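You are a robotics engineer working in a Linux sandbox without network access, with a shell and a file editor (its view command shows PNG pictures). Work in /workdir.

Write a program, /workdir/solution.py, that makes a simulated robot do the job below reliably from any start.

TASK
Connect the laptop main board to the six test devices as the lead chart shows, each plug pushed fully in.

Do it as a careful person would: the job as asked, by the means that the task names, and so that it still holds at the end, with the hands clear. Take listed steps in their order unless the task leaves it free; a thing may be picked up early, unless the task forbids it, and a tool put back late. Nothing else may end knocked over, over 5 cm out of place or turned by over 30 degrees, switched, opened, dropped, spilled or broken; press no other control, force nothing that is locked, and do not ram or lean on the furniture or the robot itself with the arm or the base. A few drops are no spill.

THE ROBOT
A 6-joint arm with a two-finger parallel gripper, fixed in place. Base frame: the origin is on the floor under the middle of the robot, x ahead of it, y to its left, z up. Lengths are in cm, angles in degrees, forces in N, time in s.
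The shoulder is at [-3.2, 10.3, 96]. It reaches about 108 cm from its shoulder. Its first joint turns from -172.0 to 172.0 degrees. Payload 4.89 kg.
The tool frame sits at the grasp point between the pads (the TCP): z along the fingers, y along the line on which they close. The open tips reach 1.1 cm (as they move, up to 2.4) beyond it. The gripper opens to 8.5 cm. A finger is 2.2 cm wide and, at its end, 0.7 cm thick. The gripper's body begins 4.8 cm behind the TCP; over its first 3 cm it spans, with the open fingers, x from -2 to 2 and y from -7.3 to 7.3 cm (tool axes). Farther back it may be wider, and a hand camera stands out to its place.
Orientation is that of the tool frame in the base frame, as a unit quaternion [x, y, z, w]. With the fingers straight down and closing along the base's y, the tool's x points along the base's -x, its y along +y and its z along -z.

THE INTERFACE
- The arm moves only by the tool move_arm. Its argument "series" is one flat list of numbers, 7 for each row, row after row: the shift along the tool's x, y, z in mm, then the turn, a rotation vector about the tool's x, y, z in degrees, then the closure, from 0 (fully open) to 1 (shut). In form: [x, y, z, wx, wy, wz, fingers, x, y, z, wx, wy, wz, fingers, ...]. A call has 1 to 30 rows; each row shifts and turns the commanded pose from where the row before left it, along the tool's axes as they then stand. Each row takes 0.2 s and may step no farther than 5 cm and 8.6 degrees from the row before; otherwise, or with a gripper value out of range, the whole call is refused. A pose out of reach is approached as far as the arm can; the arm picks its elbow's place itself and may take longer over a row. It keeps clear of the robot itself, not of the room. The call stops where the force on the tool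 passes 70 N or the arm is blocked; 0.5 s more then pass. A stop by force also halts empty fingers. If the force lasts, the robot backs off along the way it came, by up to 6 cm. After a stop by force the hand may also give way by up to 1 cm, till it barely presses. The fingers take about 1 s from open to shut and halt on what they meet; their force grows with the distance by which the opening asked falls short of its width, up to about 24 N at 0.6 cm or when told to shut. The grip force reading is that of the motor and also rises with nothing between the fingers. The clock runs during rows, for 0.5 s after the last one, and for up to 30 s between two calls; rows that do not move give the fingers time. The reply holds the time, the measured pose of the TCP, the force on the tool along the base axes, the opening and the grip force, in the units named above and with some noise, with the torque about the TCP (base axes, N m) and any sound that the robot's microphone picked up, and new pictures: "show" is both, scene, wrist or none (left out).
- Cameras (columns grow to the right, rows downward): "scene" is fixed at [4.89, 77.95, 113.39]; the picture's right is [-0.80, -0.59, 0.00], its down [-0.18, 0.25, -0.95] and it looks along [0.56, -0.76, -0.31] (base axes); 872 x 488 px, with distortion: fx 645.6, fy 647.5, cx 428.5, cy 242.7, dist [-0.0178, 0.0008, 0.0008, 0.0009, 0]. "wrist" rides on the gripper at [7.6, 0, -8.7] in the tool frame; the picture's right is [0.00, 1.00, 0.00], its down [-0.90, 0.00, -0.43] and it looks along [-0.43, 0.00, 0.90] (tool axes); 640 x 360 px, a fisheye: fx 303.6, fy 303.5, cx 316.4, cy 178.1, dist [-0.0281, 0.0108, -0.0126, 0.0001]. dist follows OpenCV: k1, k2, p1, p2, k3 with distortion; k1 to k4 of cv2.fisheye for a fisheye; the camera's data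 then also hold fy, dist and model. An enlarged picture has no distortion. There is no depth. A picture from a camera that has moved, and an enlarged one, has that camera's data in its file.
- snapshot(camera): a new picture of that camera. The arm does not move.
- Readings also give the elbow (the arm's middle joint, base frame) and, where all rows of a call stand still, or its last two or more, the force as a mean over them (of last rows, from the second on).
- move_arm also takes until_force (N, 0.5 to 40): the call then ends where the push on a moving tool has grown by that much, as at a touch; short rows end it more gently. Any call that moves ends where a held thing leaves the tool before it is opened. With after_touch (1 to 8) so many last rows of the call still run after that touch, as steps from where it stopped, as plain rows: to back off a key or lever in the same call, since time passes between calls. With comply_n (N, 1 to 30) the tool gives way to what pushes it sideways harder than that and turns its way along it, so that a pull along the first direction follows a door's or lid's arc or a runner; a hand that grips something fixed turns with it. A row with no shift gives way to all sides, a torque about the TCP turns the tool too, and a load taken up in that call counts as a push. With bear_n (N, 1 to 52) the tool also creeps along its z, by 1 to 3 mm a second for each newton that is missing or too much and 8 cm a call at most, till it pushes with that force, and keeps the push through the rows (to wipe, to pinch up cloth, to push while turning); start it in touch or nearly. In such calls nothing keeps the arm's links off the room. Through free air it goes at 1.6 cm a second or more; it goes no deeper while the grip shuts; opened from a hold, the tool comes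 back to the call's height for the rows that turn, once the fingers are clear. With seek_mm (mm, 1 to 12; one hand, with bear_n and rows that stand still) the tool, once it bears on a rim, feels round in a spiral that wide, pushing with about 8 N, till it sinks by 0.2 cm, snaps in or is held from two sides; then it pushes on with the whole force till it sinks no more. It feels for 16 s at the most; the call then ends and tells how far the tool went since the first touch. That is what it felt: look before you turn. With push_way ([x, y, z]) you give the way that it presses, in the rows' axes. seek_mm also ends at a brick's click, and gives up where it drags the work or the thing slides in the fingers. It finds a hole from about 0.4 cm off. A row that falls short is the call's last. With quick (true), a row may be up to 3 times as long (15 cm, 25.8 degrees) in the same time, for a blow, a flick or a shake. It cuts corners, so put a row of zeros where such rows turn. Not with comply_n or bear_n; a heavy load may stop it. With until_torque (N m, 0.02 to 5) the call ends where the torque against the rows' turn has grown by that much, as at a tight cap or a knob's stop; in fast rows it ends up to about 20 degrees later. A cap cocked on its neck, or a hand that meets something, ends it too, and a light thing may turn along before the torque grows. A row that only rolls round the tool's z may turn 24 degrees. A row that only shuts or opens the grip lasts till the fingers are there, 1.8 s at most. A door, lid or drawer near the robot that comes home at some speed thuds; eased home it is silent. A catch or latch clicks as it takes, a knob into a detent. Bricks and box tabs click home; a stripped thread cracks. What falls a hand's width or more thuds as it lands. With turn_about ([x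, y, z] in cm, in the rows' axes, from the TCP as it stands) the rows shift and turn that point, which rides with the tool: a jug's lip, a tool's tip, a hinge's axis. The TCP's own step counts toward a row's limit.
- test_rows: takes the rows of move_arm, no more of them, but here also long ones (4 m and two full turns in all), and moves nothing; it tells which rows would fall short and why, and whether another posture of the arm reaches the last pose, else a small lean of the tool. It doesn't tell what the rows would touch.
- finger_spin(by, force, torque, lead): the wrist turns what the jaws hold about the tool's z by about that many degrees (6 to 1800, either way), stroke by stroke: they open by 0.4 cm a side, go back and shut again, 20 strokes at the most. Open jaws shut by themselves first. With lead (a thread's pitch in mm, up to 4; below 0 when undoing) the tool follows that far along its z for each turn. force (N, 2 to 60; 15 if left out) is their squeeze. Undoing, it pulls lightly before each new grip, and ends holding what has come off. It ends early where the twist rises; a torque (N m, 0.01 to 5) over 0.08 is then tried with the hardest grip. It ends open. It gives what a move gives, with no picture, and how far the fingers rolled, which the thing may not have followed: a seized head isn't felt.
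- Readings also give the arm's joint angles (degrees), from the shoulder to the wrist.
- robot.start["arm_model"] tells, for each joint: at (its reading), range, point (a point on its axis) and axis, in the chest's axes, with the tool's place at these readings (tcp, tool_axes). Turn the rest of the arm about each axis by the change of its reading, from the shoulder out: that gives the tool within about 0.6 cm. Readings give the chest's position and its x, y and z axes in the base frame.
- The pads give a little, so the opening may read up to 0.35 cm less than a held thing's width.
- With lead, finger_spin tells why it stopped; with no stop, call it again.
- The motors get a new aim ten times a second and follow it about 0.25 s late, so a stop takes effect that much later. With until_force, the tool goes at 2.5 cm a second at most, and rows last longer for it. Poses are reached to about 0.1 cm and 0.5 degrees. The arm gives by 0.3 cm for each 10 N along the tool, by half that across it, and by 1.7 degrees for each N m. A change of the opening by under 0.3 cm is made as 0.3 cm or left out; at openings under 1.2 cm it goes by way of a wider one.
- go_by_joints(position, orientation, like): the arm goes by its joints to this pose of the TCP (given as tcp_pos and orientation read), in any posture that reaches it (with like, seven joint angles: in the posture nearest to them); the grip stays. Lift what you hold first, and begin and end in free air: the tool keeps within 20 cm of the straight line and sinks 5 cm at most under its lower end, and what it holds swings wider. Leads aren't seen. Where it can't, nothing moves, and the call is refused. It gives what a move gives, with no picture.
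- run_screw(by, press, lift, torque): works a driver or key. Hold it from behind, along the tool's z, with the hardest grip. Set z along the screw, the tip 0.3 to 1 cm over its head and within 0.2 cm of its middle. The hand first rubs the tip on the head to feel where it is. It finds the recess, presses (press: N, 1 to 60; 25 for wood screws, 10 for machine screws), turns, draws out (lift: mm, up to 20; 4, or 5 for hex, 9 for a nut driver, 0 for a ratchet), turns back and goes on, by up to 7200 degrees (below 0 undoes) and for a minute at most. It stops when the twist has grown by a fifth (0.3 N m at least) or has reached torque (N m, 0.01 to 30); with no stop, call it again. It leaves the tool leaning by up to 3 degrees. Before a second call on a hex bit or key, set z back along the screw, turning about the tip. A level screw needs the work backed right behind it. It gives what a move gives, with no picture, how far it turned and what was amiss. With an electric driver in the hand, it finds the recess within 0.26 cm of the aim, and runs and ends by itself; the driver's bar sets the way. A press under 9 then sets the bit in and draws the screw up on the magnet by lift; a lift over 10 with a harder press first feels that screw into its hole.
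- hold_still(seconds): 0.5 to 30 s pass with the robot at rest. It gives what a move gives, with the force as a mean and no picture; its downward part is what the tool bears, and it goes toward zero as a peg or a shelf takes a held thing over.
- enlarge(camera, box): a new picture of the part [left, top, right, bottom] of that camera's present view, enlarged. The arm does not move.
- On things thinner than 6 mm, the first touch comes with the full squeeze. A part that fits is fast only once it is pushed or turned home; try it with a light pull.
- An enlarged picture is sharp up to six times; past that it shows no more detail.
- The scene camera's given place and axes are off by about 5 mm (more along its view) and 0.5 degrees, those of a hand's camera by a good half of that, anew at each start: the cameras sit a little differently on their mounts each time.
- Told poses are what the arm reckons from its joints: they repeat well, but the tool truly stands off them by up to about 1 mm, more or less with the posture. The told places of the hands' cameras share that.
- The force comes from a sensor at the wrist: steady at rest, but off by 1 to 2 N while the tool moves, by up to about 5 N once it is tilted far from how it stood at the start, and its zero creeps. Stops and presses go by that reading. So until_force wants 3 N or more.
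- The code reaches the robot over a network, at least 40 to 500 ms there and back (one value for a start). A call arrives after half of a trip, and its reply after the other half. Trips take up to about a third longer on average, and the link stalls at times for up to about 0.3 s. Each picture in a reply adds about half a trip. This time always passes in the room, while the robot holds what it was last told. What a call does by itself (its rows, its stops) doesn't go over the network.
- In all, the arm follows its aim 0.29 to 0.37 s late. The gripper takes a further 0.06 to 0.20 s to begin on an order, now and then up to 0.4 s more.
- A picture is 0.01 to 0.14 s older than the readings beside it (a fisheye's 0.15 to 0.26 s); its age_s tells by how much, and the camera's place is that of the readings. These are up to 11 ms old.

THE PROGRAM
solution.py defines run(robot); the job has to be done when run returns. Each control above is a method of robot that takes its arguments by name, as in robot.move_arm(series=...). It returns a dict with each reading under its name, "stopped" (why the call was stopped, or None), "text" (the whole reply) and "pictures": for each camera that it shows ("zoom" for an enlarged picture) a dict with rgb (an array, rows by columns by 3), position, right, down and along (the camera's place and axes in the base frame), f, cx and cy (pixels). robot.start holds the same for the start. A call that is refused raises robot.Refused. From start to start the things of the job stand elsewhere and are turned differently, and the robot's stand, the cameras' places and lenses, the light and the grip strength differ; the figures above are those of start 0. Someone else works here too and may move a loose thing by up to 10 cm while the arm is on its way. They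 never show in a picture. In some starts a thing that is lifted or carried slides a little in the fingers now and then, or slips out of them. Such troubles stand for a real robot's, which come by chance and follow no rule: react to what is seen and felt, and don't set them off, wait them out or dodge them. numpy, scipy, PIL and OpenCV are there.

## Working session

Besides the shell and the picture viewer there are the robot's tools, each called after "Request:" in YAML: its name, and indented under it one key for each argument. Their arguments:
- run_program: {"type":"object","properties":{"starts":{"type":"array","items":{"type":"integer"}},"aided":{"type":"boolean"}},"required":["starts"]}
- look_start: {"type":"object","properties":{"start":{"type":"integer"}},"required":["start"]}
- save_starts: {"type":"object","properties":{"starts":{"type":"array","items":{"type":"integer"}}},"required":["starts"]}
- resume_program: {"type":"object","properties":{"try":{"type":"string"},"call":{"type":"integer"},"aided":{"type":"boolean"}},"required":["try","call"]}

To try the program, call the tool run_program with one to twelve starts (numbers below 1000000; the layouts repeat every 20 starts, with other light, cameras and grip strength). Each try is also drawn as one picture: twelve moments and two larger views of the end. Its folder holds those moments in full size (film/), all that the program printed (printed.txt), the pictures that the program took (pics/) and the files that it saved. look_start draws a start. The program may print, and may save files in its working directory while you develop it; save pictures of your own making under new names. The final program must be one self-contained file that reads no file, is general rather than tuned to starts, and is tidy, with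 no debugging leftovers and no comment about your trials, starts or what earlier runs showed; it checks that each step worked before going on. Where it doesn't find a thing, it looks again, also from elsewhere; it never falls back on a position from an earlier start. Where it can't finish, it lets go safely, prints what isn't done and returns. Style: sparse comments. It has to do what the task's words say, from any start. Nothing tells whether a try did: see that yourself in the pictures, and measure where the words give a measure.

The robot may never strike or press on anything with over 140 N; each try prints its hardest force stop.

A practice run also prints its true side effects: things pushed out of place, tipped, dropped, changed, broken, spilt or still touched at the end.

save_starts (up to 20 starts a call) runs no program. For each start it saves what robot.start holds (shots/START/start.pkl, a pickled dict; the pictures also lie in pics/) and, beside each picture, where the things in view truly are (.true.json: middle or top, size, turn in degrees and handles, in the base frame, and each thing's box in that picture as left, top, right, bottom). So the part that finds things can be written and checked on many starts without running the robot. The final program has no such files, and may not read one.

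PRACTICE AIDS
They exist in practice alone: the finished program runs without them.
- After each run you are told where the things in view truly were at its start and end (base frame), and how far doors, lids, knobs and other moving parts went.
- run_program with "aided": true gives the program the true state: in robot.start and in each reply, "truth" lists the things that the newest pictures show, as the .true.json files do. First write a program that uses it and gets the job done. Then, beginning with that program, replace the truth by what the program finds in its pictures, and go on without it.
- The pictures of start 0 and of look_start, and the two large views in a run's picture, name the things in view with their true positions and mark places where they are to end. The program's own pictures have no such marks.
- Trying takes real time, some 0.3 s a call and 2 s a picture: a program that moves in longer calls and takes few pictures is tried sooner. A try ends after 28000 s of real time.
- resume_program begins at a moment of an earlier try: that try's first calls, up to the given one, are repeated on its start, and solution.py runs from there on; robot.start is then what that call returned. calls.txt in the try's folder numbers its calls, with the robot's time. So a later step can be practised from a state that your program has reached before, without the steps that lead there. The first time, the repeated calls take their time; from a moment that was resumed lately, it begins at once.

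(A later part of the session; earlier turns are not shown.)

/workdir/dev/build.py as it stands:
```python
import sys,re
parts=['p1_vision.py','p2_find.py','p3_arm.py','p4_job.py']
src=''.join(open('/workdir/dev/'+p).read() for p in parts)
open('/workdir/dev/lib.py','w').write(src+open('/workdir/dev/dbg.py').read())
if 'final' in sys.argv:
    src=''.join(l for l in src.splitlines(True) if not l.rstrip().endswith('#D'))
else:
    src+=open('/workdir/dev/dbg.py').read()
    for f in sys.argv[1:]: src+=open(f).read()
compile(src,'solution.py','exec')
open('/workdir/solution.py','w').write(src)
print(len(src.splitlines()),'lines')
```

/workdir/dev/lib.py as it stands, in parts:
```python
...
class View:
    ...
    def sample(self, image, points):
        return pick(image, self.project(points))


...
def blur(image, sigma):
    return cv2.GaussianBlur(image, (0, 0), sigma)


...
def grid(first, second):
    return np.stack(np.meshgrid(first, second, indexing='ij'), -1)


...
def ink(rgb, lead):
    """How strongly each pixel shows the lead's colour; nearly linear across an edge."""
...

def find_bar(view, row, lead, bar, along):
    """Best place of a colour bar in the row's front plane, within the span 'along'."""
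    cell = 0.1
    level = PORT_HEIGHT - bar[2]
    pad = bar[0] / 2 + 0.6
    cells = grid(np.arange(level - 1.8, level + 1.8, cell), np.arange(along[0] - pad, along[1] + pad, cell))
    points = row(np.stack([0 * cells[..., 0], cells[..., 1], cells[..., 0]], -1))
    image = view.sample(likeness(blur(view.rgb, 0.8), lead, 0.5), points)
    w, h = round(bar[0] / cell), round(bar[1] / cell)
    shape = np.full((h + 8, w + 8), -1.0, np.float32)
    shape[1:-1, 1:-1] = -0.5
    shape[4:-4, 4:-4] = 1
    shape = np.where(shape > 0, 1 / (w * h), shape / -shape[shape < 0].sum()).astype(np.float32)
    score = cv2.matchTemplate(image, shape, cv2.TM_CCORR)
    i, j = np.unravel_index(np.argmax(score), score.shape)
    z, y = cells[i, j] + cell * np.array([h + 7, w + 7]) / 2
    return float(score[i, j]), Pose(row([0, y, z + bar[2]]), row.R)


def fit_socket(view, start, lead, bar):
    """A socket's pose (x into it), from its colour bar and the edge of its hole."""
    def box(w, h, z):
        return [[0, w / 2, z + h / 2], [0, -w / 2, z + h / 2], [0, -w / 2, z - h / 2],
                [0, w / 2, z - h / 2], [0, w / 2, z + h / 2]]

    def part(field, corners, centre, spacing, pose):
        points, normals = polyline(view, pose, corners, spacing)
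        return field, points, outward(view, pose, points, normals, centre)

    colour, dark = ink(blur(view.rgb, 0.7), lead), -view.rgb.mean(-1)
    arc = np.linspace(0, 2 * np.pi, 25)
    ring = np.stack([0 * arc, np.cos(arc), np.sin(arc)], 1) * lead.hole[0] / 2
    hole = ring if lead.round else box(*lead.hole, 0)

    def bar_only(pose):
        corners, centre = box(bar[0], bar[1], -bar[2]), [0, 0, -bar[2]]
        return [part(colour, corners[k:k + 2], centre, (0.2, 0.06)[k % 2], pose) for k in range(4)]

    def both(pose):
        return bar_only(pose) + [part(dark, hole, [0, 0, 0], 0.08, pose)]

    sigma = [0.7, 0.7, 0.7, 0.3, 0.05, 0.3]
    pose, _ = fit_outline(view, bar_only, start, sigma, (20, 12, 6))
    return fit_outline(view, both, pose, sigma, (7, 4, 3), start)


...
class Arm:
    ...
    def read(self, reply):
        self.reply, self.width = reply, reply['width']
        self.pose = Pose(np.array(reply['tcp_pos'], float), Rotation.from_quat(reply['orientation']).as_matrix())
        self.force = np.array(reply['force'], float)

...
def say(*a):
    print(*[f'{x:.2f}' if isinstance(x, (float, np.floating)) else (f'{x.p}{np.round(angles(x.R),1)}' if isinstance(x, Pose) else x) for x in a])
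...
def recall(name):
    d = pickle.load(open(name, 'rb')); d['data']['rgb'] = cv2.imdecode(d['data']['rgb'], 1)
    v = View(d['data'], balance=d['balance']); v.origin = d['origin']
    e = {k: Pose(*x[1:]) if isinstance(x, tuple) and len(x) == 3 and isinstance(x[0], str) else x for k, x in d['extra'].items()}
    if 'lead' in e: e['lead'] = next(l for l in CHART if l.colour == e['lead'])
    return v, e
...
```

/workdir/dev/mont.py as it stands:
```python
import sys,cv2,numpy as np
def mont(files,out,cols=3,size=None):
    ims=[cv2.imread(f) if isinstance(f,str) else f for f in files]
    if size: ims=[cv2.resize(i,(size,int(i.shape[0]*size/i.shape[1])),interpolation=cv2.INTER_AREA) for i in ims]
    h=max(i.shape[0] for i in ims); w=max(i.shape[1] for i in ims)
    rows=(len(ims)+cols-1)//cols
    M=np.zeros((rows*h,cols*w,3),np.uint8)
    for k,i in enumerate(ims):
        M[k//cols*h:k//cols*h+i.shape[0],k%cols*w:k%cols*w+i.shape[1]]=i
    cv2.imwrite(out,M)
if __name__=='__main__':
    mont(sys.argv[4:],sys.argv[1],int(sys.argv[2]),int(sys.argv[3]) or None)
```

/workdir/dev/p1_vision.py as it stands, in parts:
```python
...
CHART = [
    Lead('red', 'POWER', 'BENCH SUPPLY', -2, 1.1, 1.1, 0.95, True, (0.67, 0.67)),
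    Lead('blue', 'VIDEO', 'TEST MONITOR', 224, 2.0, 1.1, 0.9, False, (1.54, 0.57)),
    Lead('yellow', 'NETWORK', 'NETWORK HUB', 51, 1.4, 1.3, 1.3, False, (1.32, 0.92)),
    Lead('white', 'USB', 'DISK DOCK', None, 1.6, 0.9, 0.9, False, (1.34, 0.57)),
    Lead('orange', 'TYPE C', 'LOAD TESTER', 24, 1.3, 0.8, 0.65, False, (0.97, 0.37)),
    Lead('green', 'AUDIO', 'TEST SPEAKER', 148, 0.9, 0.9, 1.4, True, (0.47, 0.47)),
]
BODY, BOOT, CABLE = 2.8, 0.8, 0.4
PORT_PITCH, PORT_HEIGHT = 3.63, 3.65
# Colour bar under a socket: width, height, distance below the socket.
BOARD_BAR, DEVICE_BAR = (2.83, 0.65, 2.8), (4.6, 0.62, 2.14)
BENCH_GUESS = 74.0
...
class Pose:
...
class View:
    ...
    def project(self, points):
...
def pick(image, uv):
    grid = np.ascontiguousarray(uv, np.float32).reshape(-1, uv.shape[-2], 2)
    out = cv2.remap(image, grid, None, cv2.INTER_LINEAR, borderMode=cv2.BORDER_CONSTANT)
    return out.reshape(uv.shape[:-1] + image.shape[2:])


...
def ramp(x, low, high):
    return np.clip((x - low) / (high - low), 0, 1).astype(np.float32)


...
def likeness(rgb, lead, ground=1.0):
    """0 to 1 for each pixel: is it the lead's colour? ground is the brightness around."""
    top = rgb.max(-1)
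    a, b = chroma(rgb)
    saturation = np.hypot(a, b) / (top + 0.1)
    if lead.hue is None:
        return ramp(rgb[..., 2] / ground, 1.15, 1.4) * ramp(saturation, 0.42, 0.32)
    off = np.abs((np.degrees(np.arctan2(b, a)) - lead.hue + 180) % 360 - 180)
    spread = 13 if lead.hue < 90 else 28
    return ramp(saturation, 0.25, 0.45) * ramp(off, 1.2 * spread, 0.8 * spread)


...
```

Request:
run_program:
  starts: [0,15,16]

```text
start 0: the program ran to its end; ended at 44 s after 44 calls; force stops 0; side effects: none; picture: runs/009_start0/film.png
truly, at the start (base frame, cm): red test lead middle [56.0, 22.9, 74.3]; red plug middle [62.2, 18.6, 74.5], turned -92.0 degrees; red plug middle [62.5, 26.6, 74.5], turned -92.0 degrees; blue test lead middle [52.1, 23.5, 74.2]; blue plug middle [62.2, 13.1, 74.5], turned -91.0 degrees; blue plug middle [62.6, 33.4, 74.5], turned -91.0 degrees; yellow test lead middle [49.2, 26.8, 74.2]; yellow plug middle [62.1, 9.5, 74.6], turned -94.0 degrees; yellow plug middle [64.5, 42.0, 74.6], turned -94.0 degrees; white test lead middle [45.6, -7.9, 74.2]; white plug middle [62.6, 5.3, 74.4], turned -102.0 degrees; white plug middle [56.0, -26.7, 74.4], turned -102.0 degrees; orange test lead middle [53.6, -8.4, 74.2]; orange plug middle [65.6, -0.5, 74.4], turned -101.0 degrees; orange plug middle [61.6, -20.4, 74.4], turned -101.0 degrees; green test lead middle [49.1, -5.8, 74.6]
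truly, at the end (base frame, cm): red test lead middle [56.0, 22.9, 74.3]; red plug middle [62.2, 18.6, 74.5], turned -92.0 degrees; red plug middle [62.5, 26.6, 74.5], turned -92.0 degrees; blue test lead middle [52.1, 23.5, 74.2]; blue plug middle [62.2, 13.1, 74.5], turned -91.0 degrees; blue plug middle [62.6, 33.4, 74.5], turned -91.0 degrees; yellow test lead middle [49.2, 26.8, 74.2]; yellow plug middle [62.1, 9.5, 74.6], turned -94.0 degrees; yellow plug middle [64.5, 42.0, 74.6], turned -94.0 degrees; white test lead middle [45.6, -7.9, 74.2]; white plug middle [62.6, 5.3, 74.4], turned -102.0 degrees; white plug middle [56.0, -26.7, 74.4], turned -102.0 degrees; orange test lead middle [53.6, -8.4, 74.2]; orange plug middle [65.6, -0.5, 74.4], turned -101.0 degrees; orange plug middle [61.6, -20.4, 74.4], turned -101.0 degrees; green test lead middle [49.1, -5.8, 74.6]
 [69.   -9.95 77.7 ][ 0. -0.  0.]
white 4.60 [ 69.   -27.25  77.7 ][ 0. -0.  0.] -> [ 68.75 -27.23  77.91][ 0.1  0.  -0.1] 0.70 d005_socket
orange 4.60 [ 69.   -18.65  77.7 ][ 0. -0.  0.] -> [ 68.79 -18.54  77.82][ 0.1  0.  -0.1] 0.66 d006_socket
green 4.60 [69.   -9.95 77.7 ][ 0. -0.  0.] -> [68.73 -9.82 77.87][ 0.1  0.  -0.1] 0.76 d007_socket
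green 2.83 [69.   -2.07 77.65][ 0. -0.  0.] -> [69.24 -1.82 77.47][ 0.   0.  -0.2] 1.00 d008_socket
orange 2.83 [69.    1.56 77.65][ 0. -0.  0.] -> [69.24  1.78 77.45][-0.  -0.  -0.2] 1.00 d009_socket
white 2.83 [69.    5.19 77.65][ 0. -0.  0.] -> [69.24  5.37 77.48][ 0.  -0.  -0.1] 1.00 d010_socket
yellow 2.83 [69.    8.82 77.65][ 0. -0.  0.] -> [69.25  8.97 77.44][-0.   0.  -0.2] 1.00 d011_socket
blue 2.83 [69.   12.45 77.65][ 0. -0.  0.] -> [69.25 12.56 77.47][ 0.   0.  -0.1] 1.00 d012_socket
red 2.83 [69.   16.08 77.65][ 0. -0.  0.] -> [69.24 16.18 77.48][-0.   0.  -0.2] 1.00 d013_socket
red 4.60 [69.   24.15 77.7 ][ 0. -0.  0.] -> [68.78 24.19 77.81][ 0.1  0.  -0.1] 0.62 d014_socket
blue 4.60 [69.   32.75 77.7 ][ 0. -0.  0.] -> [68.73 32.87 77.89][ 0.1  0.  -0. ] 0.66 d015_socket
yellow 4.60 [69.   41.45 77.7 ][ 0. -0.  0.] -> [69.51 41.58 77.32][ 0.1  0.  -0. ] 0.84 d016_socket
time_s: 34.8
tcp_pos: [63.44, 41.55, 82.18]
orientation: [-0.002, 0.985, -0.001, 0.174]
force: [-0.1, -0.2, -0.1]
mean force: [0.22, 0.42, -0.38]
torque: [0.02, -0.04, 0.01]
width: 8.52
finger_force: 0.1
joint angles: [28.2, 37.5, 0.0, 97.8, 153.1, 99.4, 26.5]
elbow: [28.49, 12.8, 129.71]
joints allow a turn about the tool's z of: [140.0, -200.0]
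chest position: [0.01, -0.01, 96.0]
chest axes: [[1.0, 0.0, 0.0], [0.0, 1.0, 0.0], [0.0, 0.0, 1.0]]
test_rows [67.   41.45 79.9 ] {'stopped': None, 'text': 'every row is in reach', 'every row is in reach': '', 'pictures': {}}
test_rows [67.   44.45 76.7 ] {'stopped': None, 'text': 'every row is in reach', 'every row is in reach': '', 'pictures': {}}
test_rows [89.   44.45 76.7 ] {'stopped': None, 'text': 'every row is in reach', 'every row is in reach': '', 'pictures': {}}
test_rows [59. 31. 96.] {'stopped': None, 'text': 'every row is in reach', 'every row is in reach': '', 'pictures': {}}
[-0.06  0.06  0.01]
test_rows [59.  7. 96.] {'stopped': None, 'text': 'every row is in reach', 'every row is in reach': '', 'pictures': {}}
[-0.05  0.05  0.05]
test_rows [ 59. -17.  96.] {'stopped': None, 'text': 'every row is in reach', 'every row is in reach': '', 'pictures': {}}
[-0.08  0.08  0.  ]
44.20

start 15: the program ran to its end; ended at 54 s after 44 calls; force stops 0; side effects: none; picture: runs/009_start15/film.png
truly, at the start (base frame, cm): red test lead middle [72.5, 30.0, 74.3]; red plug middle [79.9, 28.4, 74.5], turned -69.0 degrees; red plug middle [77.1, 35.9, 74.5], turned -69.0 degrees; blue test lead middle [65.0, 33.0, 74.2]; blue plug middle [74.2, 21.9, 74.6], turned -96.0 degrees; blue plug middle [76.2, 42.1, 74.5], turned -96.0 degrees; yellow test lead middle [68.8, 41.1, 74.4]; yellow plug middle [81.3, 21.1, 74.6], turned -87.0 degrees; yellow plug middle [79.6, 53.7, 74.6], turned -87.0 degrees; white test lead middle [68.2, -0.9, 74.2]; white plug middle [82.1, 15.4, 74.4], turned -90.0 degrees; white plug middle [82.1, -17.2, 74.4], turned -90.0 degrees; orange test lead middle [73.4, 1.8, 74.2]; orange plug middle [86.2, 8.3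, 74.4], turned -108.0 degrees; orange plug middle [80.0, -11.0, 74.4], turned -108.0 degrees; green test lead middle [73.9, 0.8, 74.3]
truly, at the end (base frame, cm): red test lead middle [72.5, 30.0, 74.3]; red plug middle [79.9, 28.4, 74.5], turned -69.0 degrees; red plug middle [77.1, 35.9, 74.5], turned -69.0 degrees; blue test lead middle [65.0, 33.0, 74.2]; blue plug middle [74.2, 21.9, 74.6], turned -96.0 degrees; blue plug middle [76.2, 42.1, 74.5], turned -96.0 degrees; yellow test lead middle [68.8, 41.1, 74.4]; yellow plug middle [81.3, 21.1, 74.6], turned -87.0 degrees; yellow plug middle [79.6, 53.7, 74.6], turned -87.0 degrees; white test lead middle [68.2, -0.9, 74.2]; white plug middle [82.1, 15.4, 74.4], turned -90.0 degrees; white plug middle [82.1, -17.2, 74.4], turned -90.0 degrees; orange test lead middle [73.4, 1.8, 74.2]; orange plug middle [86.2, 8.3, 74.4], turned -108.0 degrees; orange plug middle [80.0, -11.0, 74.4], turned -108.0 degrees; green test lead middle [73.9, 0.8, 74.3]
2][-0.  -0.  -0.2] 1.00 d011_socket
blue 2.83 [89.   22.25 77.65][ 0. -0.  0.] -> [89.2  22.43 77.46][-0.  -0.  -0.1] 1.00 d012_socket
red 2.83 [89.   25.88 77.65][ 0. -0.  0.] -> [89.17 26.03 77.45][-0.   0.  -0.2] 1.00 d013_socket
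red 4.60 [89.   33.95 77.6 ][ 0. -0.  0.] -> [88.78 34.02 77.79][ 0.   0.  -0.1] 0.62 d014_socket
blue 4.60 [89.   42.65 77.6 ][ 0. -0.  0.] -> [89.4  42.73 77.33][ 0.  0. -0.] 0.87 d015_socket
yellow 4.60 [89.   51.35 77.6 ][ 0. -0.  0.] -> [89.47 51.44 77.32][0.1 0.  0. ] 0.86 d016_socket
time_s: 41.9
tcp_pos: [83.56, 51.36, 82.05]
orientation: [0.002, 0.985, 0.001, 0.174]
force: [-0.1, -0.7, 0.3]
mean force: [0.07, -0.25, 0.36]
torque: [0.08, 0.02, 0.04]
width: 8.51
finger_force: 0.0
joint angles: [27.6, 64.9, 0.0, 43.5, 126.2, 99.1, 26.4]
elbow: [39.78, 18.5, 114.09]
joints allow a turn about the tool's z of: [140.0, -200.0]
chest position: [-0.01, 0.01, 95.99]
chest axes: [[1.0, 0.0001, 0.0], [-0.0001, 1.0, 0.0], [0.0, 0.0, 1.0]]
test_rows [87.   51.35 79.8 ] {'stopped': None, 'text': 'every row is in reach', 'every row is in reach': '', 'pictures': {}}
test_rows [87.   54.35 76.6 ] {'stopped': None, 'text': 'would fall short: row 1 (row 1: joint 3 at its end (1 is at the shoulder); short by 1.5 cm and 6.0 degrees; no clear posture reaches the last pose from here; it does with the tool turned by [24.0, -14.0, 10.0] degrees about the base axes)', 'would fall short': 'row 1 (row 1: joint 3 at its end (1 is at the shoulder); short by 1.5 cm and 6.0 degrees; no clear posture reaches the last pose from here; it does with the tool turned by [24.0, -14.0, 10.0] degrees about the base axes)', 'pictures': {}}
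test_rows [109.    54.35  76.6 ] {'stopped': None, 'text': 'would fall short: row 1 (row 1: joint 3 at its end (1 is at the shoulder); short by 20.1 cm and 23.0 degrees; no clear posture reaches the last pose from here)', 'would fall short': 'row 1 (row 1: joint 3 at its end (1 is at the shoulder); short by 20.1 cm and 23.0 degrees; no clear posture reaches the last pose from here)', 'pictures': {}}
test_rows [79.  40.8 96. ] {'stopped': None, 'text': 'every row is in reach', 'every row is in reach': '', 'pictures': {}}
[ 0.07 -0.   -0.05]
test_rows [79.  16.8 96. ] {'stopped': None, 'text': 'every row is in reach', 'every row is in reach': '', 'pictures': {}}
[-0.    0.01  0.01]
test_rows [79.  -7.2 96. ] {'stopped': None, 'text': 'every row is in reach', 'every row is in reach': '', 'pictures': {}}
[-0.02  0.05  0.05]
53.90

start 16: the program ran to its end; ended at 67 s after 44 calls; force stops 0; side effects: none; picture: runs/009_start16/film.png
truly, at the start (base frame, cm): red test lead middle [59.1, 34.9, 74.3]; red plug middle [65.2, 30.5, 74.5], turned -93.0 degrees; red plug middle [65.7, 38.5, 74.5], turned -93.0 degrees; blue test lead middle [52.2, 43.4, 74.3]; blue plug middle [55.8, 29.1, 74.6], turned -125.0 degrees; blue plug middle [66.0, 46.6, 74.5], turned -122.0 degrees; yellow test lead middle [54.2, 41.4, 74.3]; yellow plug middle [70.4, 27.0, 74.6], turned -82.0 degrees; yellow plug middle [65.8, 59.2, 74.6], turned -80.0 degrees; white test lead middle [48.3, 3.2, 73.6]; white plug middle [61.8, 19.9, 74.4], turned -88.0 degrees; white plug middle [62.8, -12.6, 74.4], turned -88.0 degrees; orange test lead middle [57.7, 9.5, 74.2]; orange plug middle [70.0, 18.1, 74.4], turned -102.0 degrees; orange plug middle [65.7, -1.8, 74.4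], turned -102.0 degrees; green test lead middle [57.4, 10.4, 74.3]
truly, at the end (base frame, cm): red test lead middle [59.1, 34.9, 74.3]; red plug middle [65.2, 30.5, 74.5], turned -93.0 degrees; red plug middle [65.7, 38.5, 74.5], turned -93.0 degrees; blue test lead middle [52.2, 43.4, 74.3]; blue plug middle [55.8, 29.1, 74.6], turned -125.0 degrees; blue plug middle [66.0, 46.6, 74.5], turned -122.0 degrees; yellow test lead middle [54.2, 41.4, 74.3]; yellow plug middle [70.4, 27.0, 74.6], turned -82.0 degrees; yellow plug middle [65.8, 59.2, 74.6], turned -80.0 degrees; white test lead middle [48.3, 3.2, 73.6]; white plug middle [61.8, 19.9, 74.4], turned -88.0 degrees; white plug middle [62.8, -12.6, 74.4], turned -88.0 degrees; orange test lead middle [57.7, 9.5, 74.2]; orange plug middle [70.0, 18.1, 74.4], turned -102.0 degrees; orange plug middle [65.7, -1.8, 74.4], turned -102.0 degrees; green test lead middle [57.4, 10.4, 74.3]
5 77.5 ][ 0. -0.  0.] -> [73.69  5.22 77.83][-0.1  0.   0.1] 0.77 d007_socket
green 2.83 [74.   12.93 77.65][ 0. -0.  0.] -> [74.2  13.22 77.38][-0.  -0.   0.2] 1.00 d008_socket
orange 2.83 [74.   16.56 77.65][ 0. -0.  0.] -> [74.2  16.82 77.41][-0.1 -0.   0.1] 1.00 d009_socket
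white 2.83 [74.   20.19 77.65][ 0. -0.  0.] -> [74.15 20.43 77.43][-0.  -0.   0.2] 1.00 d010_socket
yellow 2.83 [74.   23.82 77.65][ 0. -0.  0.] -> [74.21 24.03 77.4 ][-0.1 -0.   0.1] 1.00 d011_socket
blue 2.83 [74.   27.45 77.65][ 0. -0.  0.] -> [74.19 27.63 77.41][-0.  -0.   0.1] 1.00 d012_socket
red 2.83 [74.   31.08 77.65][ 0. -0.  0.] -> [74.2  31.25 77.4 ][-0.1 -0.   0.2] 1.00 d013_socket
red 4.60 [74.   39.25 77.4 ][ 0. -0.  0.] -> [73.77 39.22 77.74][-0.1  0.   0.1] 0.69 d014_socket
blue 4.60 [74.   47.95 77.5 ][ 0. -0.  0.] -> [74.37 47.92 77.32][-0.1  0.   0.1] 0.83 d015_socket
yellow 4.60 [74.   56.65 77.5 ][ 0. -0.  0.] -> [74.36 56.62 77.32][-0.1  0.   0.1] 0.83 d016_socket
time_s: 51.0
tcp_pos: [68.5, 56.6, 81.97]
orientation: [0.001, 0.985, 0.001, 0.173]
force: [-0.6, -0.1, -1.5]
mean force: [-0.37, 0.16, -1.2]
torque: [0.02, -0.15, 0.04]
width: 8.51
finger_force: 0.1
joint angles: [36.3, 52.7, 0.0, 67.8, 136.8, 101.5, 34.8]
elbow: [32.8, 20.61, 121.79]
joints allow a turn about the tool's z of: [140.0, -210.0]
chest position: [-0.01, 0.01, 95.99]
chest axes: [[1.0, 0.0, 0.0], [0.0, 1.0, 0.0], [0.0, 0.0, 1.0]]
test_rows [72.   56.65 79.7 ] {'stopped': None, 'text': 'every row is in reach', 'every row is in reach': '', 'pictures': {}}
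test_rows [72.   59.65 76.5 ] {'stopped': None, 'text': 'every row is in reach', 'every row is in reach': '', 'pictures': {}}
test_rows [94.   59.65 76.5 ] {'stopped': None, 'text': 'would fall short: row 1 (row 1: joint 3 at its end (1 is at the shoulder); short by 10.9 cm and 12.0 degrees; no clear posture reaches the last pose from here)', 'would fall short': 'row 1 (row 1: joint 3 at its end (1 is at the shoulder); short by 10.9 cm and 12.0 degrees; no clear posture reaches the last pose from here)', 'pictures': {}}
test_rows [64. 46. 96.] {'stopped': None, 'text': 'every row is in reach', 'every row is in reach': '', 'pictures': {}}
[ 0.02 -0.08 -0.05]
test_rows [64. 22. 96.] {'stopped': None, 'text': 'every row is in reach', 'every row is in reach': '', 'pictures': {}}
[-0.04 -0.08 -0.03]
test_rows [64. -2. 96.] {'stopped': None, 'text': 'every row is in reach', 'every row is in reach': '', 'pictures': {}}
[-0.01 -0.06 -0.02]
66.10
```

```bash
cd /workdir; head -22 runs/009_start16/printed.txt | cut -c1-250; python3 dev/mont.py v/a.png 4 480 runs/009_start16/d0{05..16}_socket.jpg runs/009_start16/d00{1,2,3,4}*.jpg
```

```text
chest None ['stopped', 'text', 'time_s', 'tcp_pos', 'orientation', 'force', 'torque', 'width', 'finger_force', 'joint angles', 'elbow', 'chest position', 'chest axes', 'pictures', 'arm_model'] [ 54.89  11.44 100.78]
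board 0.60 [74. 22. 74.][ 0. -0.  0.] [145. 131. 110.]
mount [ 0.1  -0.16 -0.52] 0.80
1 red 0.66 [74.   39.25 77.4 ][ 0. -0.  0.]
1 blue 0.90 [74.   47.95 77.5 ][ 0. -0.  0.]
1 yellow 0.76 [74.   56.65 77.5 ][ 0. -0.  0.]
1 white 0.70 [74.   38.85 76.8 ][ 0. -0.  0.]
1 orange 0.00 [74.   35.75 76.5 ][ 0. -0.  0.]
1 green 0.00 [74.   35.75 76.5 ][ 0. -0.  0.]
-1 red 0.02 [74.   -3.45 77.4 ][ 0. -0.  0.]
-1 blue 0.00 [74.   -9.25 78.1 ][ 0. -0.  0.]
-1 yellow 0.00 [ 74.   -20.25  76.5 ][ 0. -0.  0.]
-1 white 0.89 [ 74.   -12.15  77.4 ][ 0. -0.  0.]
-1 orange 0.78 [74.   -3.45 77.5 ][ 0. -0.  0.]
-1 green 0.16 [74.    5.25 77.5 ][ 0. -0.  0.]
white 4.60 [ 74.   -12.15  77.4 ][ 0. -0.  0.] -> [ 74.33 -12.19  77.32][-0.1  0.   0.1] 0.82 d005_socket
orange 4.60 [74.   -3.45 77.5 ][ 0. -0.  0.] -> [74.35 -3.48 77.32][-0.1  0.   0.1] 0.79 d006_socket
green 4.60 [74.    5.25 77.5 ][ 0. -0.  0.] -> [73.69  5.22 77.83][-0.1  0.   0.1] 0.77 d007_socket
green 2.83 [74.   12.93 77.65][ 0. -0.  0.] -> [74.2  13.22 77.38][-0.  -0.   0.2] 1.00 d008_socket
orange 2.83 [74.   16.56 77.65][ 0. -0.  0.] -> [74.2  16.82 77.41][-0.1 -0.   0.1] 1.00 d009_socket
white 2.83 [74.   20.19 77.65][ 0. -0.  0.] -> [74.15 20.43 77.43][-0.  -0.   0.2] 1.00 d010_socket
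yellow 2.83 [74.   23.82 77.65][ 0. -0.  0.] -> [74.21 24.03 77.4 ][-0.1 -0.   0.1] 1.00 d011_socket
```

View /workdir/v/a.png

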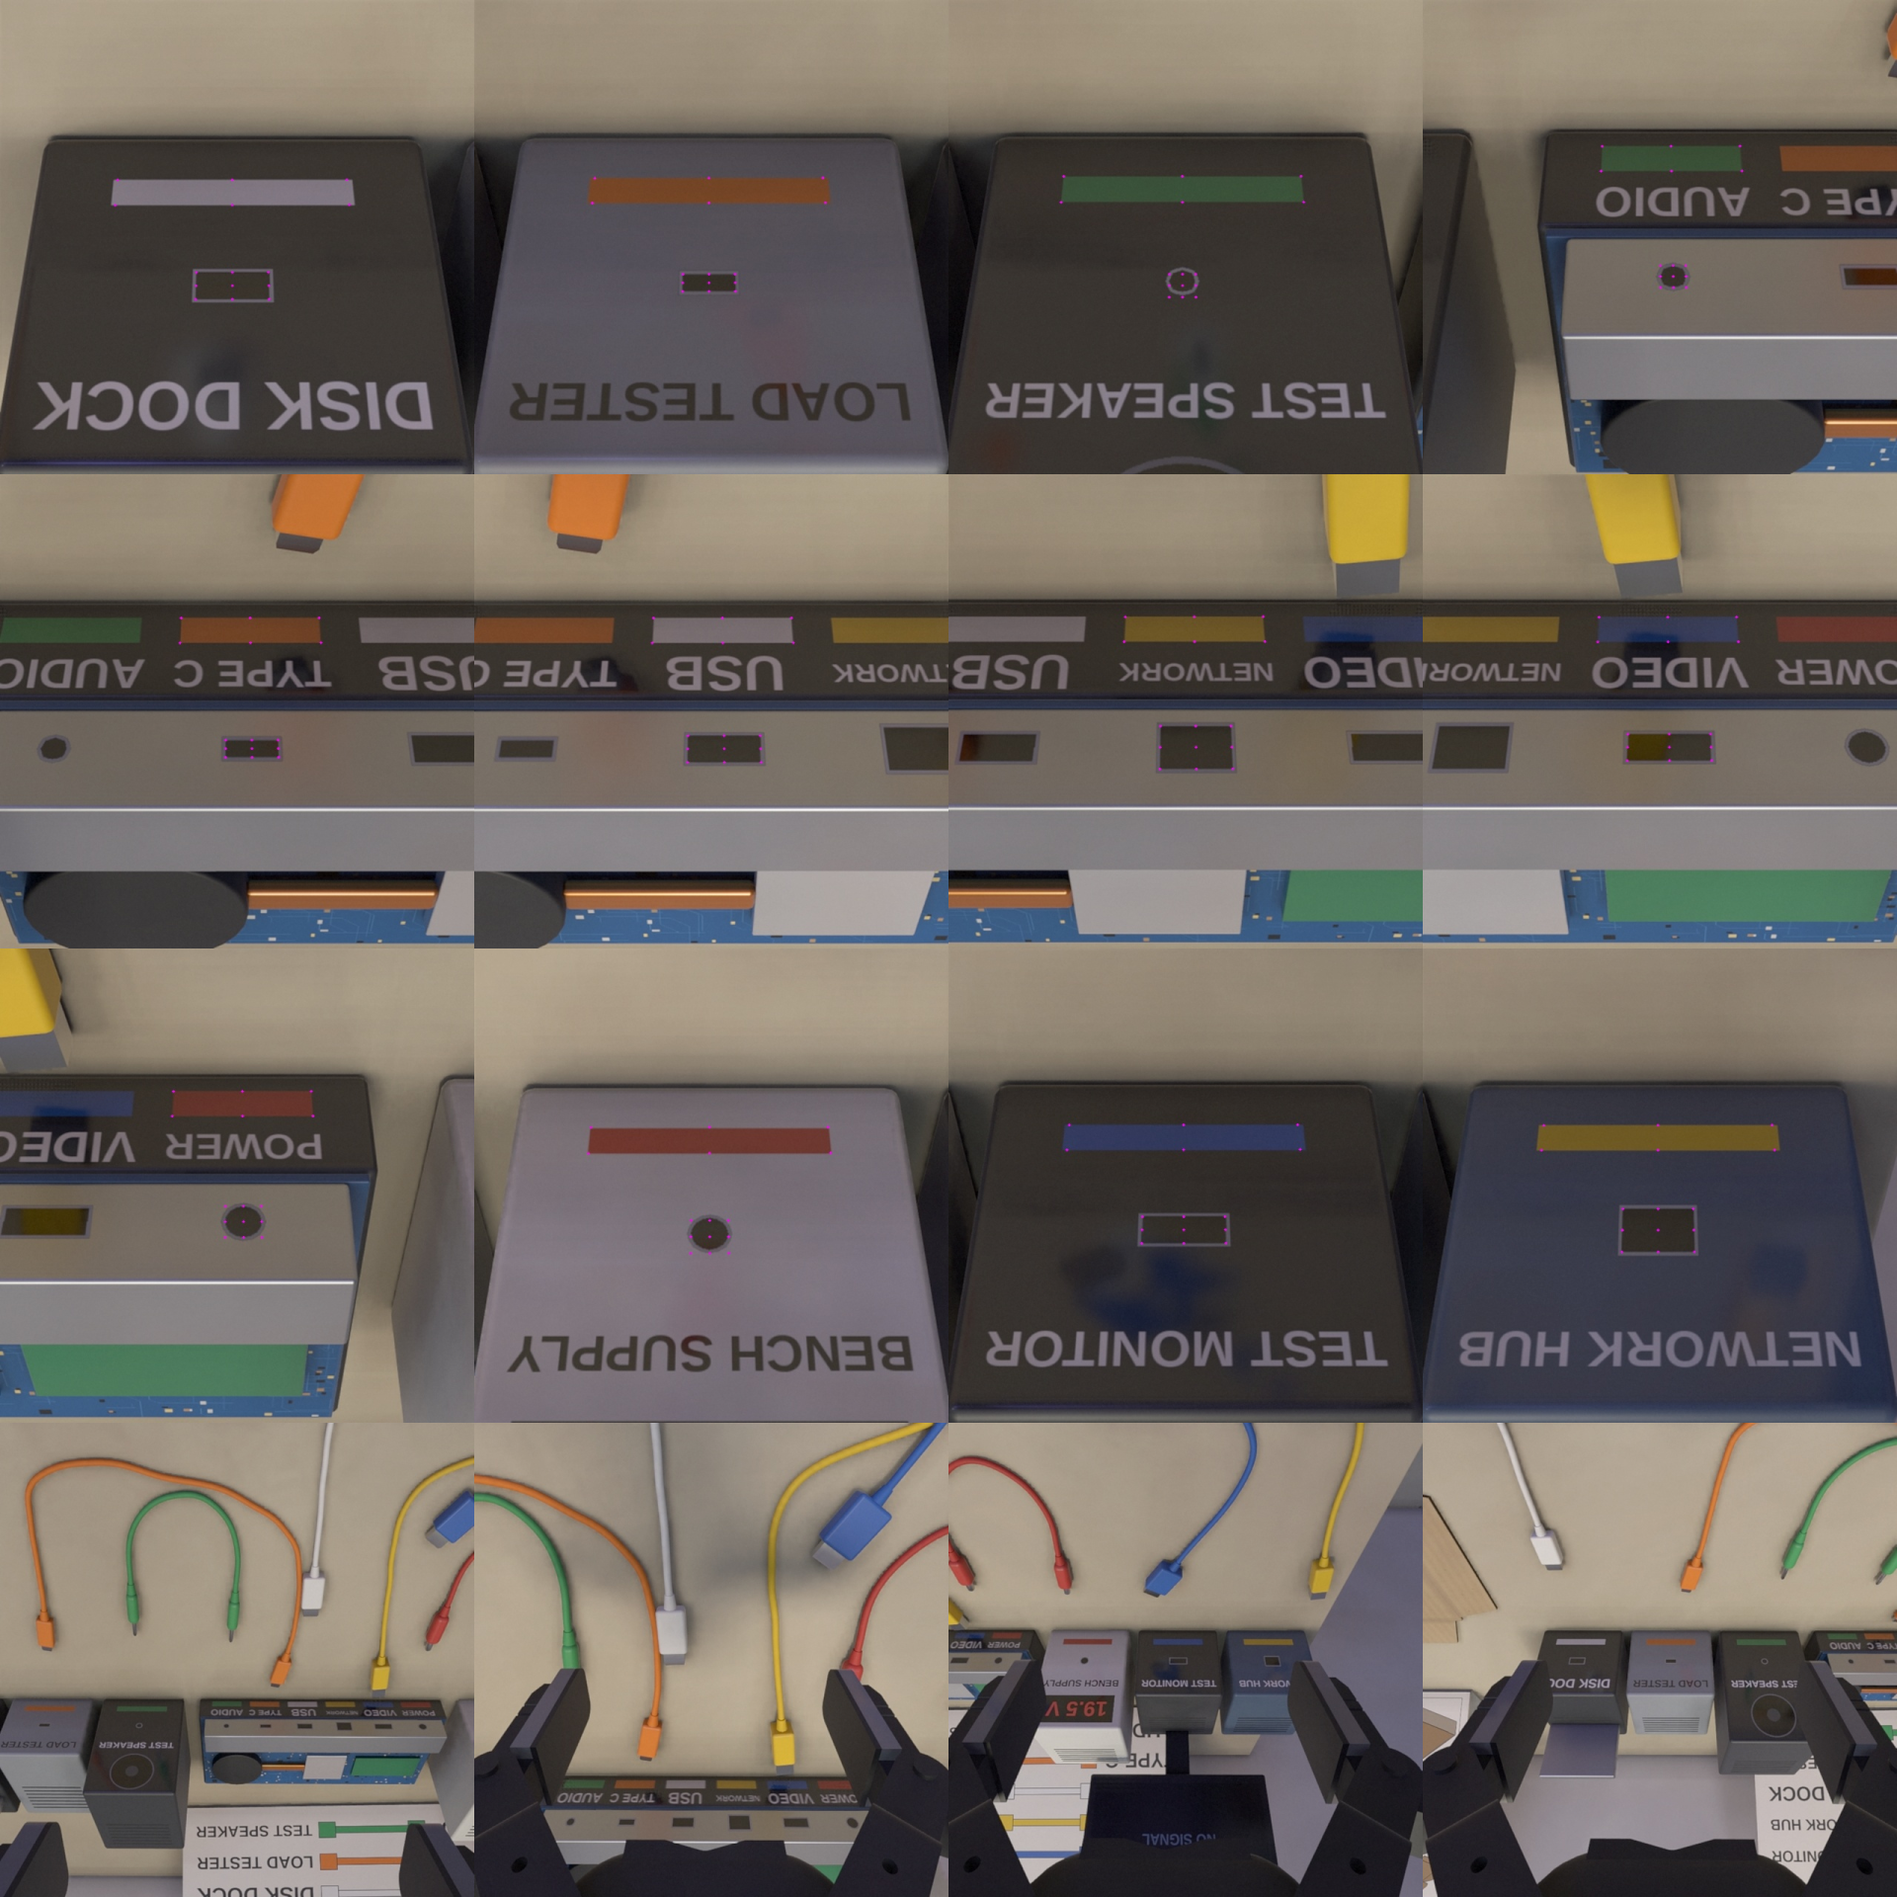

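```bash
cd /workdir; cat > /tmp/m.py <<'E'
import sys,glob; sys.path.insert(0,'dev')
from lib import *
for s,X in ((0,69),(15,89),(16,74)):
  for f in sorted(glob.glob(f'runs/009_start{s}/*_socket.pkl')):
    v,e=recall(f); l=e['lead']; bar=e['bar']; p=e['start']
    c=0.01
    zs=np.arange(-3.6,1.2,c); ys=np.arange(-3,3,c)
    g=grid(zs,ys); P=np.stack([X+0*g[...,0],p.p[1]+g[...,1],77.6+g[...,0]],-1)
    im=v.sample(v.rgb,P); k=ink(blur(im,1),l)
    def edges(pr,ax):
        d=np.gradient(cv2.GaussianBlur(pr[None].astype(np.float32),(0,0),2)[0]); return ax[d.argmax()],ax[d.argmin()]
    zc=-bar[2]; m=np.abs(zs-zc)<.7
    z0,z1=edges(k[m][:,200:400].mean(1),zs[m])
    my=np.abs(ys)<bar[0]/2+.4
    y0,y1=edges(k[np.abs(zs-(z0+z1)/2)<.15].mean(0)[my],ys[my])
    yc=(y0+y1)/2; d=-im.mean(-1)
    m=np.abs(zs)<l.hole[1]/2+.2; my=np.abs(ys-yc)<l.hole[0]/2+.05
    h0,h1=edges(d[m][:,np.abs(ys-yc)<.1].mean(1),zs[m])
    g0,g1=edges(d[np.abs(zs-(h0+h1)/2)<.08].mean(0)[my],ys[my])
    print(s,l.colour.ljust(7),f'bar {y1-y0:.2f} x {z1-z0:.2f} at z {77.6+(z0+z1)/2:.2f} y {p.p[1]+yc:.2f} | hole {g1-g0:.2f} x {h1-h0:.2f} z {77.6+(h0+h1)/2:.2f} dy {(g0+g1)/2-yc:.2f} dist {(h0+h1-z0-z1)/2:.2f}')
E
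python3 /tmp/m.py
```

```text
0 white   bar 4.68 x 0.61 at z 75.57 y -27.23 | hole 1.32 x 0.56 z 77.65 dy 0.01 dist 2.07
0 orange  bar 4.67 x 0.59 at z 75.53 y -18.54 | hole 0.96 x 0.36 z 77.61 dy 0.01 dist 2.07
0 green   bar 4.69 x 0.62 at z 75.52 y -9.81 | hole 0.44 x 0.42 z 77.59 dy 0.00 dist 2.07
0 green   bar 2.79 x 0.64 at z 74.87 y -1.83 | hole 0.44 x 0.42 z 77.62 dy 0.01 dist 2.75
0 orange  bar 2.79 x 0.64 at z 74.84 y 1.77 | hole 0.95 x 0.36 z 77.60 dy 0.01 dist 2.76
0 white   bar 2.79 x 0.65 at z 74.87 y 5.36 | hole 1.32 x 0.56 z 77.63 dy 0.00 dist 2.75
0 yellow  bar 2.79 x 0.64 at z 74.84 y 8.96 | hole 1.30 x 0.89 z 77.59 dy 0.01 dist 2.75
0 blue    bar 2.79 x 0.64 at z 74.87 y 12.55 | hole 1.52 x 0.57 z 77.62 dy 0.01 dist 2.75
0 red     bar 2.79 x 0.65 at z 74.87 y 16.17 | hole 0.65 x 0.63 z 77.62 dy 0.01 dist 2.75
0 red     bar 4.67 x 0.59 at z 75.52 y 24.19 | hole 0.65 x 0.63 z 77.59 dy 0.01 dist 2.07
0 blue    bar 4.68 x 0.62 at z 75.54 y 32.87 | hole 1.52 x 0.56 z 77.61 dy 0.01 dist 2.07
0 yellow  bar 4.66 x 0.59 at z 75.57 y 41.56 | hole 1.30 x 0.90 z 77.64 dy 0.01 dist 2.06
15 white   bar 4.72 x 0.62 at z 75.43 y -17.33 | hole 1.35 x -0.07 z 77.20 dy 0.00 dist 1.77
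15 orange  bar 4.69 x 0.60 at z 75.45 y -8.63 | hole 0.97 x 0.36 z 77.55 dy 0.01 dist 2.10
15 green   bar 4.72 x 0.62 at z 75.44 y 0.06 | hole 0.44 x 0.42 z 77.53 dy 0.00 dist 2.09
15 green   bar 2.81 x 0.64 at z 74.77 y 8.02 | hole 0.44 x 0.43 z 77.54 dy 0.00 dist 2.77
15 orange  bar 2.80 x 0.64 at z 74.75 y 11.64 | hole 0.96 x 0.36 z 77.53 dy 0.01 dist 2.78
15 white   bar 2.80 x 0.64 at z 74.77 y 15.22 | hole 1.33 x 0.57 z 77.54 dy 0.00 dist 2.77
15 yellow  bar 2.79 x 0.65 at z 74.76 y 18.83 | hole 1.31 x 0.91 z 77.53 dy 0.01 dist 2.77
15 blue    bar 2.79 x 0.64 at z 74.82 y 22.42 | hole 1.52 x 0.57 z 77.58 dy 0.01 dist 2.76
15 red     bar 2.80 x 0.65 at z 74.78 y 26.03 | hole 0.66 x 0.64 z 77.56 dy 0.01 dist 2.77
15 red     bar 4.67 x 0.58 at z 75.50 y 34.02 | hole 0.66 x 0.64 z 77.58 dy 0.01 dist 2.08
15 blue    bar 4.69 x 0.62 at z 75.50 y 42.72 | hole 1.52 x 0.57 z 77.57 dy 0.01 dist 2.07
15 yellow  bar 4.66 x 0.59 at z 75.53 y 51.42 | hole 1.30 x 0.91 z 77.60 dy 0.01 dist 2.07
16 white   bar 4.69 x 0.62 at z 75.43 y -12.17 | hole 1.33 x 0.57 z 77.52 dy -0.01 dist 2.09
16 orange  bar 4.67 x 0.59 at z 75.45 y -3.47 | hole 0.96 x 0.36 z 77.54 dy -0.00 dist 2.08
16 green   bar 4.69 x 0.62 at z 75.45 y 5.23 | hole 0.44 x 0.42 z 77.54 dy -0.00 dist 2.09
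16 green   bar 2.79 x 0.64 at z 74.74 y 13.22 | hole 0.44 x 0.42 z 77.51 dy -0.00 dist 2.77
16 orange  bar 2.78 x 0.64 at z 74.76 y 16.83 | hole 0.96 x 0.36 z 77.54 dy -0.01 dist 2.78
16 white   bar 2.79 x 0.65 at z 74.75 y 20.44 | hole 1.33 x 0.57 z 77.53 dy -0.01 dist 2.78
16 yellow  bar 2.79 x 0.64 at z 74.76 y 24.03 | hole 1.30 x 0.90 z 77.53 dy -0.00 dist 2.77
16 blue    bar 2.79 x 0.65 at z 74.76 y 27.64 | hole 1.52 x 0.57 z 77.53 dy -0.01 dist 2.77
16 red     bar 2.80 x 0.64 at z 74.76 y 31.26 | hole 0.66 x 0.64 z 77.53 dy -0.01 dist 2.77
16 red     bar 4.67 x 0.59 at z 75.44 y 39.23 | hole 0.66 x 0.64 z 77.53 dy -0.00 dist 2.08
16 blue    bar 4.70 x 0.62 at z 75.47 y 47.93 | hole 1.53 x 0.57 z 77.55 dy -0.00 dist 2.08
16 yellow  bar 4.68 x 0.59 at z 75.45 y 56.62 | hole 1.31 x 0.91 z 77.54 dy -0.00 dist 2.09
```

```bash
cd /workdir; python3 - <<'E'
import re
p='dev/p1_vision.py'; s=open(p).read()
s=s.replace("(0.67, 0.67)","(0.65, 0.65)").replace("(1.54, 0.57)","(1.52, 0.57)").replace("(1.32, 0.92)","(1.3, 0.9)").replace("(1.34, 0.57)","(1.33, 0.57)").replace("(0.97, 0.37)","(0.96, 0.36)").replace("(0.47, 0.47)","(0.43, 0.43)")
s=s.replace("PORT_PITCH, PORT_HEIGHT = 3.63, 3.65","PORT_PITCH, PORT_HEIGHT = 3.6, 3.6").replace("(2.83, 0.65, 2.8), (4.6, 0.62, 2.14)","(2.79, 0.645, 2.765), (4.68, 0.605, 2.08)")
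s=s.replace("    return ramp(saturation, 0.25, 0.45) * ramp(off","    low = 0.3 if lead.hue < 90 else 0.17\n    return ramp(saturation, low, low + 0.17) * ramp(off")
open(p,'w').write(s)
p='dev/p2_find.py'; s=open(p).read()
a=s.index('def find_bar'); b=s.index('def fit_socket')
s=s[:a]+'''def find_bar(view, row, lead, span):
    """(score, socket) for the best colour bar of a device in the row's front plane."""
    width, height, drop = DEVICE_BAR
    cell, level = 0.1, PORT_HEIGHT - drop
    cells = grid(np.arange(level - 2, level + 2, cell), np.arange(*span, cell))
    uv = view.project(row(np.dstack([0 * cells[..., 0], cells[..., 1], cells[..., 0]])))
    rgb = pick(view.rgb, uv)

    def patch(w, h, y, z):
        mean = cv2.blur(rgb, (round(w / cell) | 1, round(h / cell) | 1))
        return np.roll(ink(mean, lead), (-round(z / cell), -round(y / cell)), (0, 1))

    inside = np.min([patch(width / 3, 0.2, k * width / 3.2, 0) for k in (-1, 0, 1)], 0)
    around = np.max([patch(width, 0.2, 0, k * height) for k in (-1, 1)]
                    + [patch(0.4, 0.2, k * (width / 2 + 0.45), 0) for k in (-1, 1)], 0)
    score = blur((inside - around) * view.inside(uv), 1.0)[8:-8]
    i, j = np.unravel_index(np.argmax(score), score.shape)
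    z, y = cells[i + 8, j]
    return float(score[i, j]), Pose(row([0, y, z + drop]), row.R)


'''+s[b:]
open(p,'w').write(s)
E
python3 dev/build.py; cat > /tmp/m.py <<'E'
import sys,glob; sys.path.insert(0,'dev')
from lib import *
for s,X in ((0,69),(15,89),(16,74)):
  for f in sorted(glob.glob(f'runs/009_start{s}/*_side.pkl')):
    v,e=recall(f)
    print(s,e['side'],*[f"{l.colour} {r[0]:.2f} {r[1].p[1:]}" for l in CHART for r in [find_bar(v,e['board'],l,sorted((11*e['side'],45*e['side'])))]])
  for f in sorted(glob.glob(f'runs/009_start{s}/*_socket.pkl')):
    v,e=recall(f); q,sh=fit_socket(v,e['start'],e['lead'],BOARD_BAR if e['bar'][0]<3 else DEVICE_BAR); say(e['lead'].colour,q,sh)
E
python3 /tmp/m.py; python3 dev/mont.py v/a.png 3 640 runs/009_start{0,15,16}/*plan.jpg
```

```text
540 lines
0 1 red 0.40 [24.1 77.7] blue 0.44 [32.8 77.6] yellow 0.53 [41.5 77.6] white 0.23 [32.8 77.6] orange 0.04 [41.4 77.6] green 0.00 [45.6 76.6]
0 -1 red 0.09 [-18.5  77.5] blue 0.25 [-27.3  77.7] yellow 0.02 [-18.6  77.6] white 1.06 [-27.3  77.7] orange 0.55 [-18.6  77.6] green 0.31 [-9.9 77.6]
white [ 69.02 -27.22  77.64][ 0.   0.  -0.2] 1.00
orange [ 69.05 -18.53  77.58][ 0.   0.  -0.2] 1.00
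green [68.98 -9.81 77.61][ 0.1 -0.  -0.1] 1.00
green [69.03 -1.82 77.61][ 0.1  0.  -0.1] 1.00
orange [69.03  1.78 77.58][-0.   0.  -0.2] 1.00
white [69.05  5.37 77.6 ][ 0.   0.  -0.1] 1.00
yellow [69.03  8.97 77.57][-0.   0.  -0.2] 1.00
blue [69.05 12.56 77.59][ 0.   0.  -0.1] 1.00
red [69.03 16.18 77.62][-0.   0.  -0.2] 1.00
red [69.04 24.19 77.57][ 0.   0.  -0.2] 1.00
blue [69.01 32.88 77.6 ][ 0.   0.  -0.1] 1.00
yellow [69.06 41.57 77.6 ][ 0.   0.  -0.2] 1.00
15 1 red 0.33 [33.9 77.6] blue 0.41 [42.7 77.5] yellow 0.44 [51.3 77.5] white 0.21 [42.6 77.5] orange 0.05 [51.4 77.5] green 0.00 [55.  76.4]
15 -1 red 0.07 [-8.6 77.6] blue 0.20 [-17.5  77.5] yellow 0.00 [-8.6 77.5] white 0.77 [-17.5  77.5] orange 0.42 [-8.7 77.5] green 0.21 [ 0.  77.5]
white [ 88.87 -17.33  77.6 ][ 0.  -0.  -0.1] 1.00
orange [88.95 -8.63 77.57][-0.  -0.  -0.1] 1.00
green [88.88  0.06 77.6 ][ 0.1 -0.  -0. ] 0.99
green [88.93  8.02 77.59][ 0.  0. -0.] 0.99
orange [88.93 11.64 77.57][-0.  -0.  -0.2] 1.00
white [88.95 15.22 77.58][-0.  -0.  -0.1] 1.00
yellow [88.96 18.84 77.56][-0.   0.  -0.2] 1.00
blue [89.   22.43 77.58][-0.   0.  -0.1] 1.00
red [88.96 26.03 77.58][-0.   0.  -0.2] 1.00
red [89.03 34.03 77.56][-0.   0.  -0.1] 1.00
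blue [88.98 42.72 77.59][ 0.   0.  -0.1] 1.00
yellow [89.06 51.42 77.57][-0.   0.  -0.2] 1.00
16 1 red 0.26 [39.2 77.4] blue 0.31 [47.9 77.4] yellow 0.28 [56.6 77.5] white 0.17 [47.9 77.5] orange 0.09 [56.6 77.5] green 0.00 [33.  76.4]
16 -1 red 0.11 [-3.5 77.4] blue 0.16 [-12.2  77.4] yellow 0.00 [ 7.4 76.4] white 0.66 [-12.2  77.4] orange 0.31 [-3.5 77.4] green 0.15 [ 5.2 77.5]
white [ 73.94 -12.18  77.56][-0.1 -0.   0.2] 1.00
orange [74.01 -3.48 77.53][-0.1 -0.   0.1] 1.00
green [73.95  5.23 77.57][-0.1 -0.   0.1] 1.00
green [73.98 13.22 77.52][-0.1 -0.   0.1] 1.00
orange [73.98 16.82 77.55][-0.1 -0.   0.2] 1.00
white [73.95 20.43 77.56][-0.  -0.   0.2] 1.00
yellow [73.99 24.02 77.54][-0.  -0.   0.1] 1.00
blue [73.99 27.63 77.54][-0.  -0.   0.1] 1.00
red [73.98 31.25 77.55][-0.1  0.   0.2] 1.00
red [74.02 39.22 77.51][-0.1 -0.   0.1] 1.00
blue [73.96 47.93 77.58][-0.1  0.   0.2] 1.00
yellow [73.99 56.62 77.55][-0.1 -0.   0.2] 1.00
```

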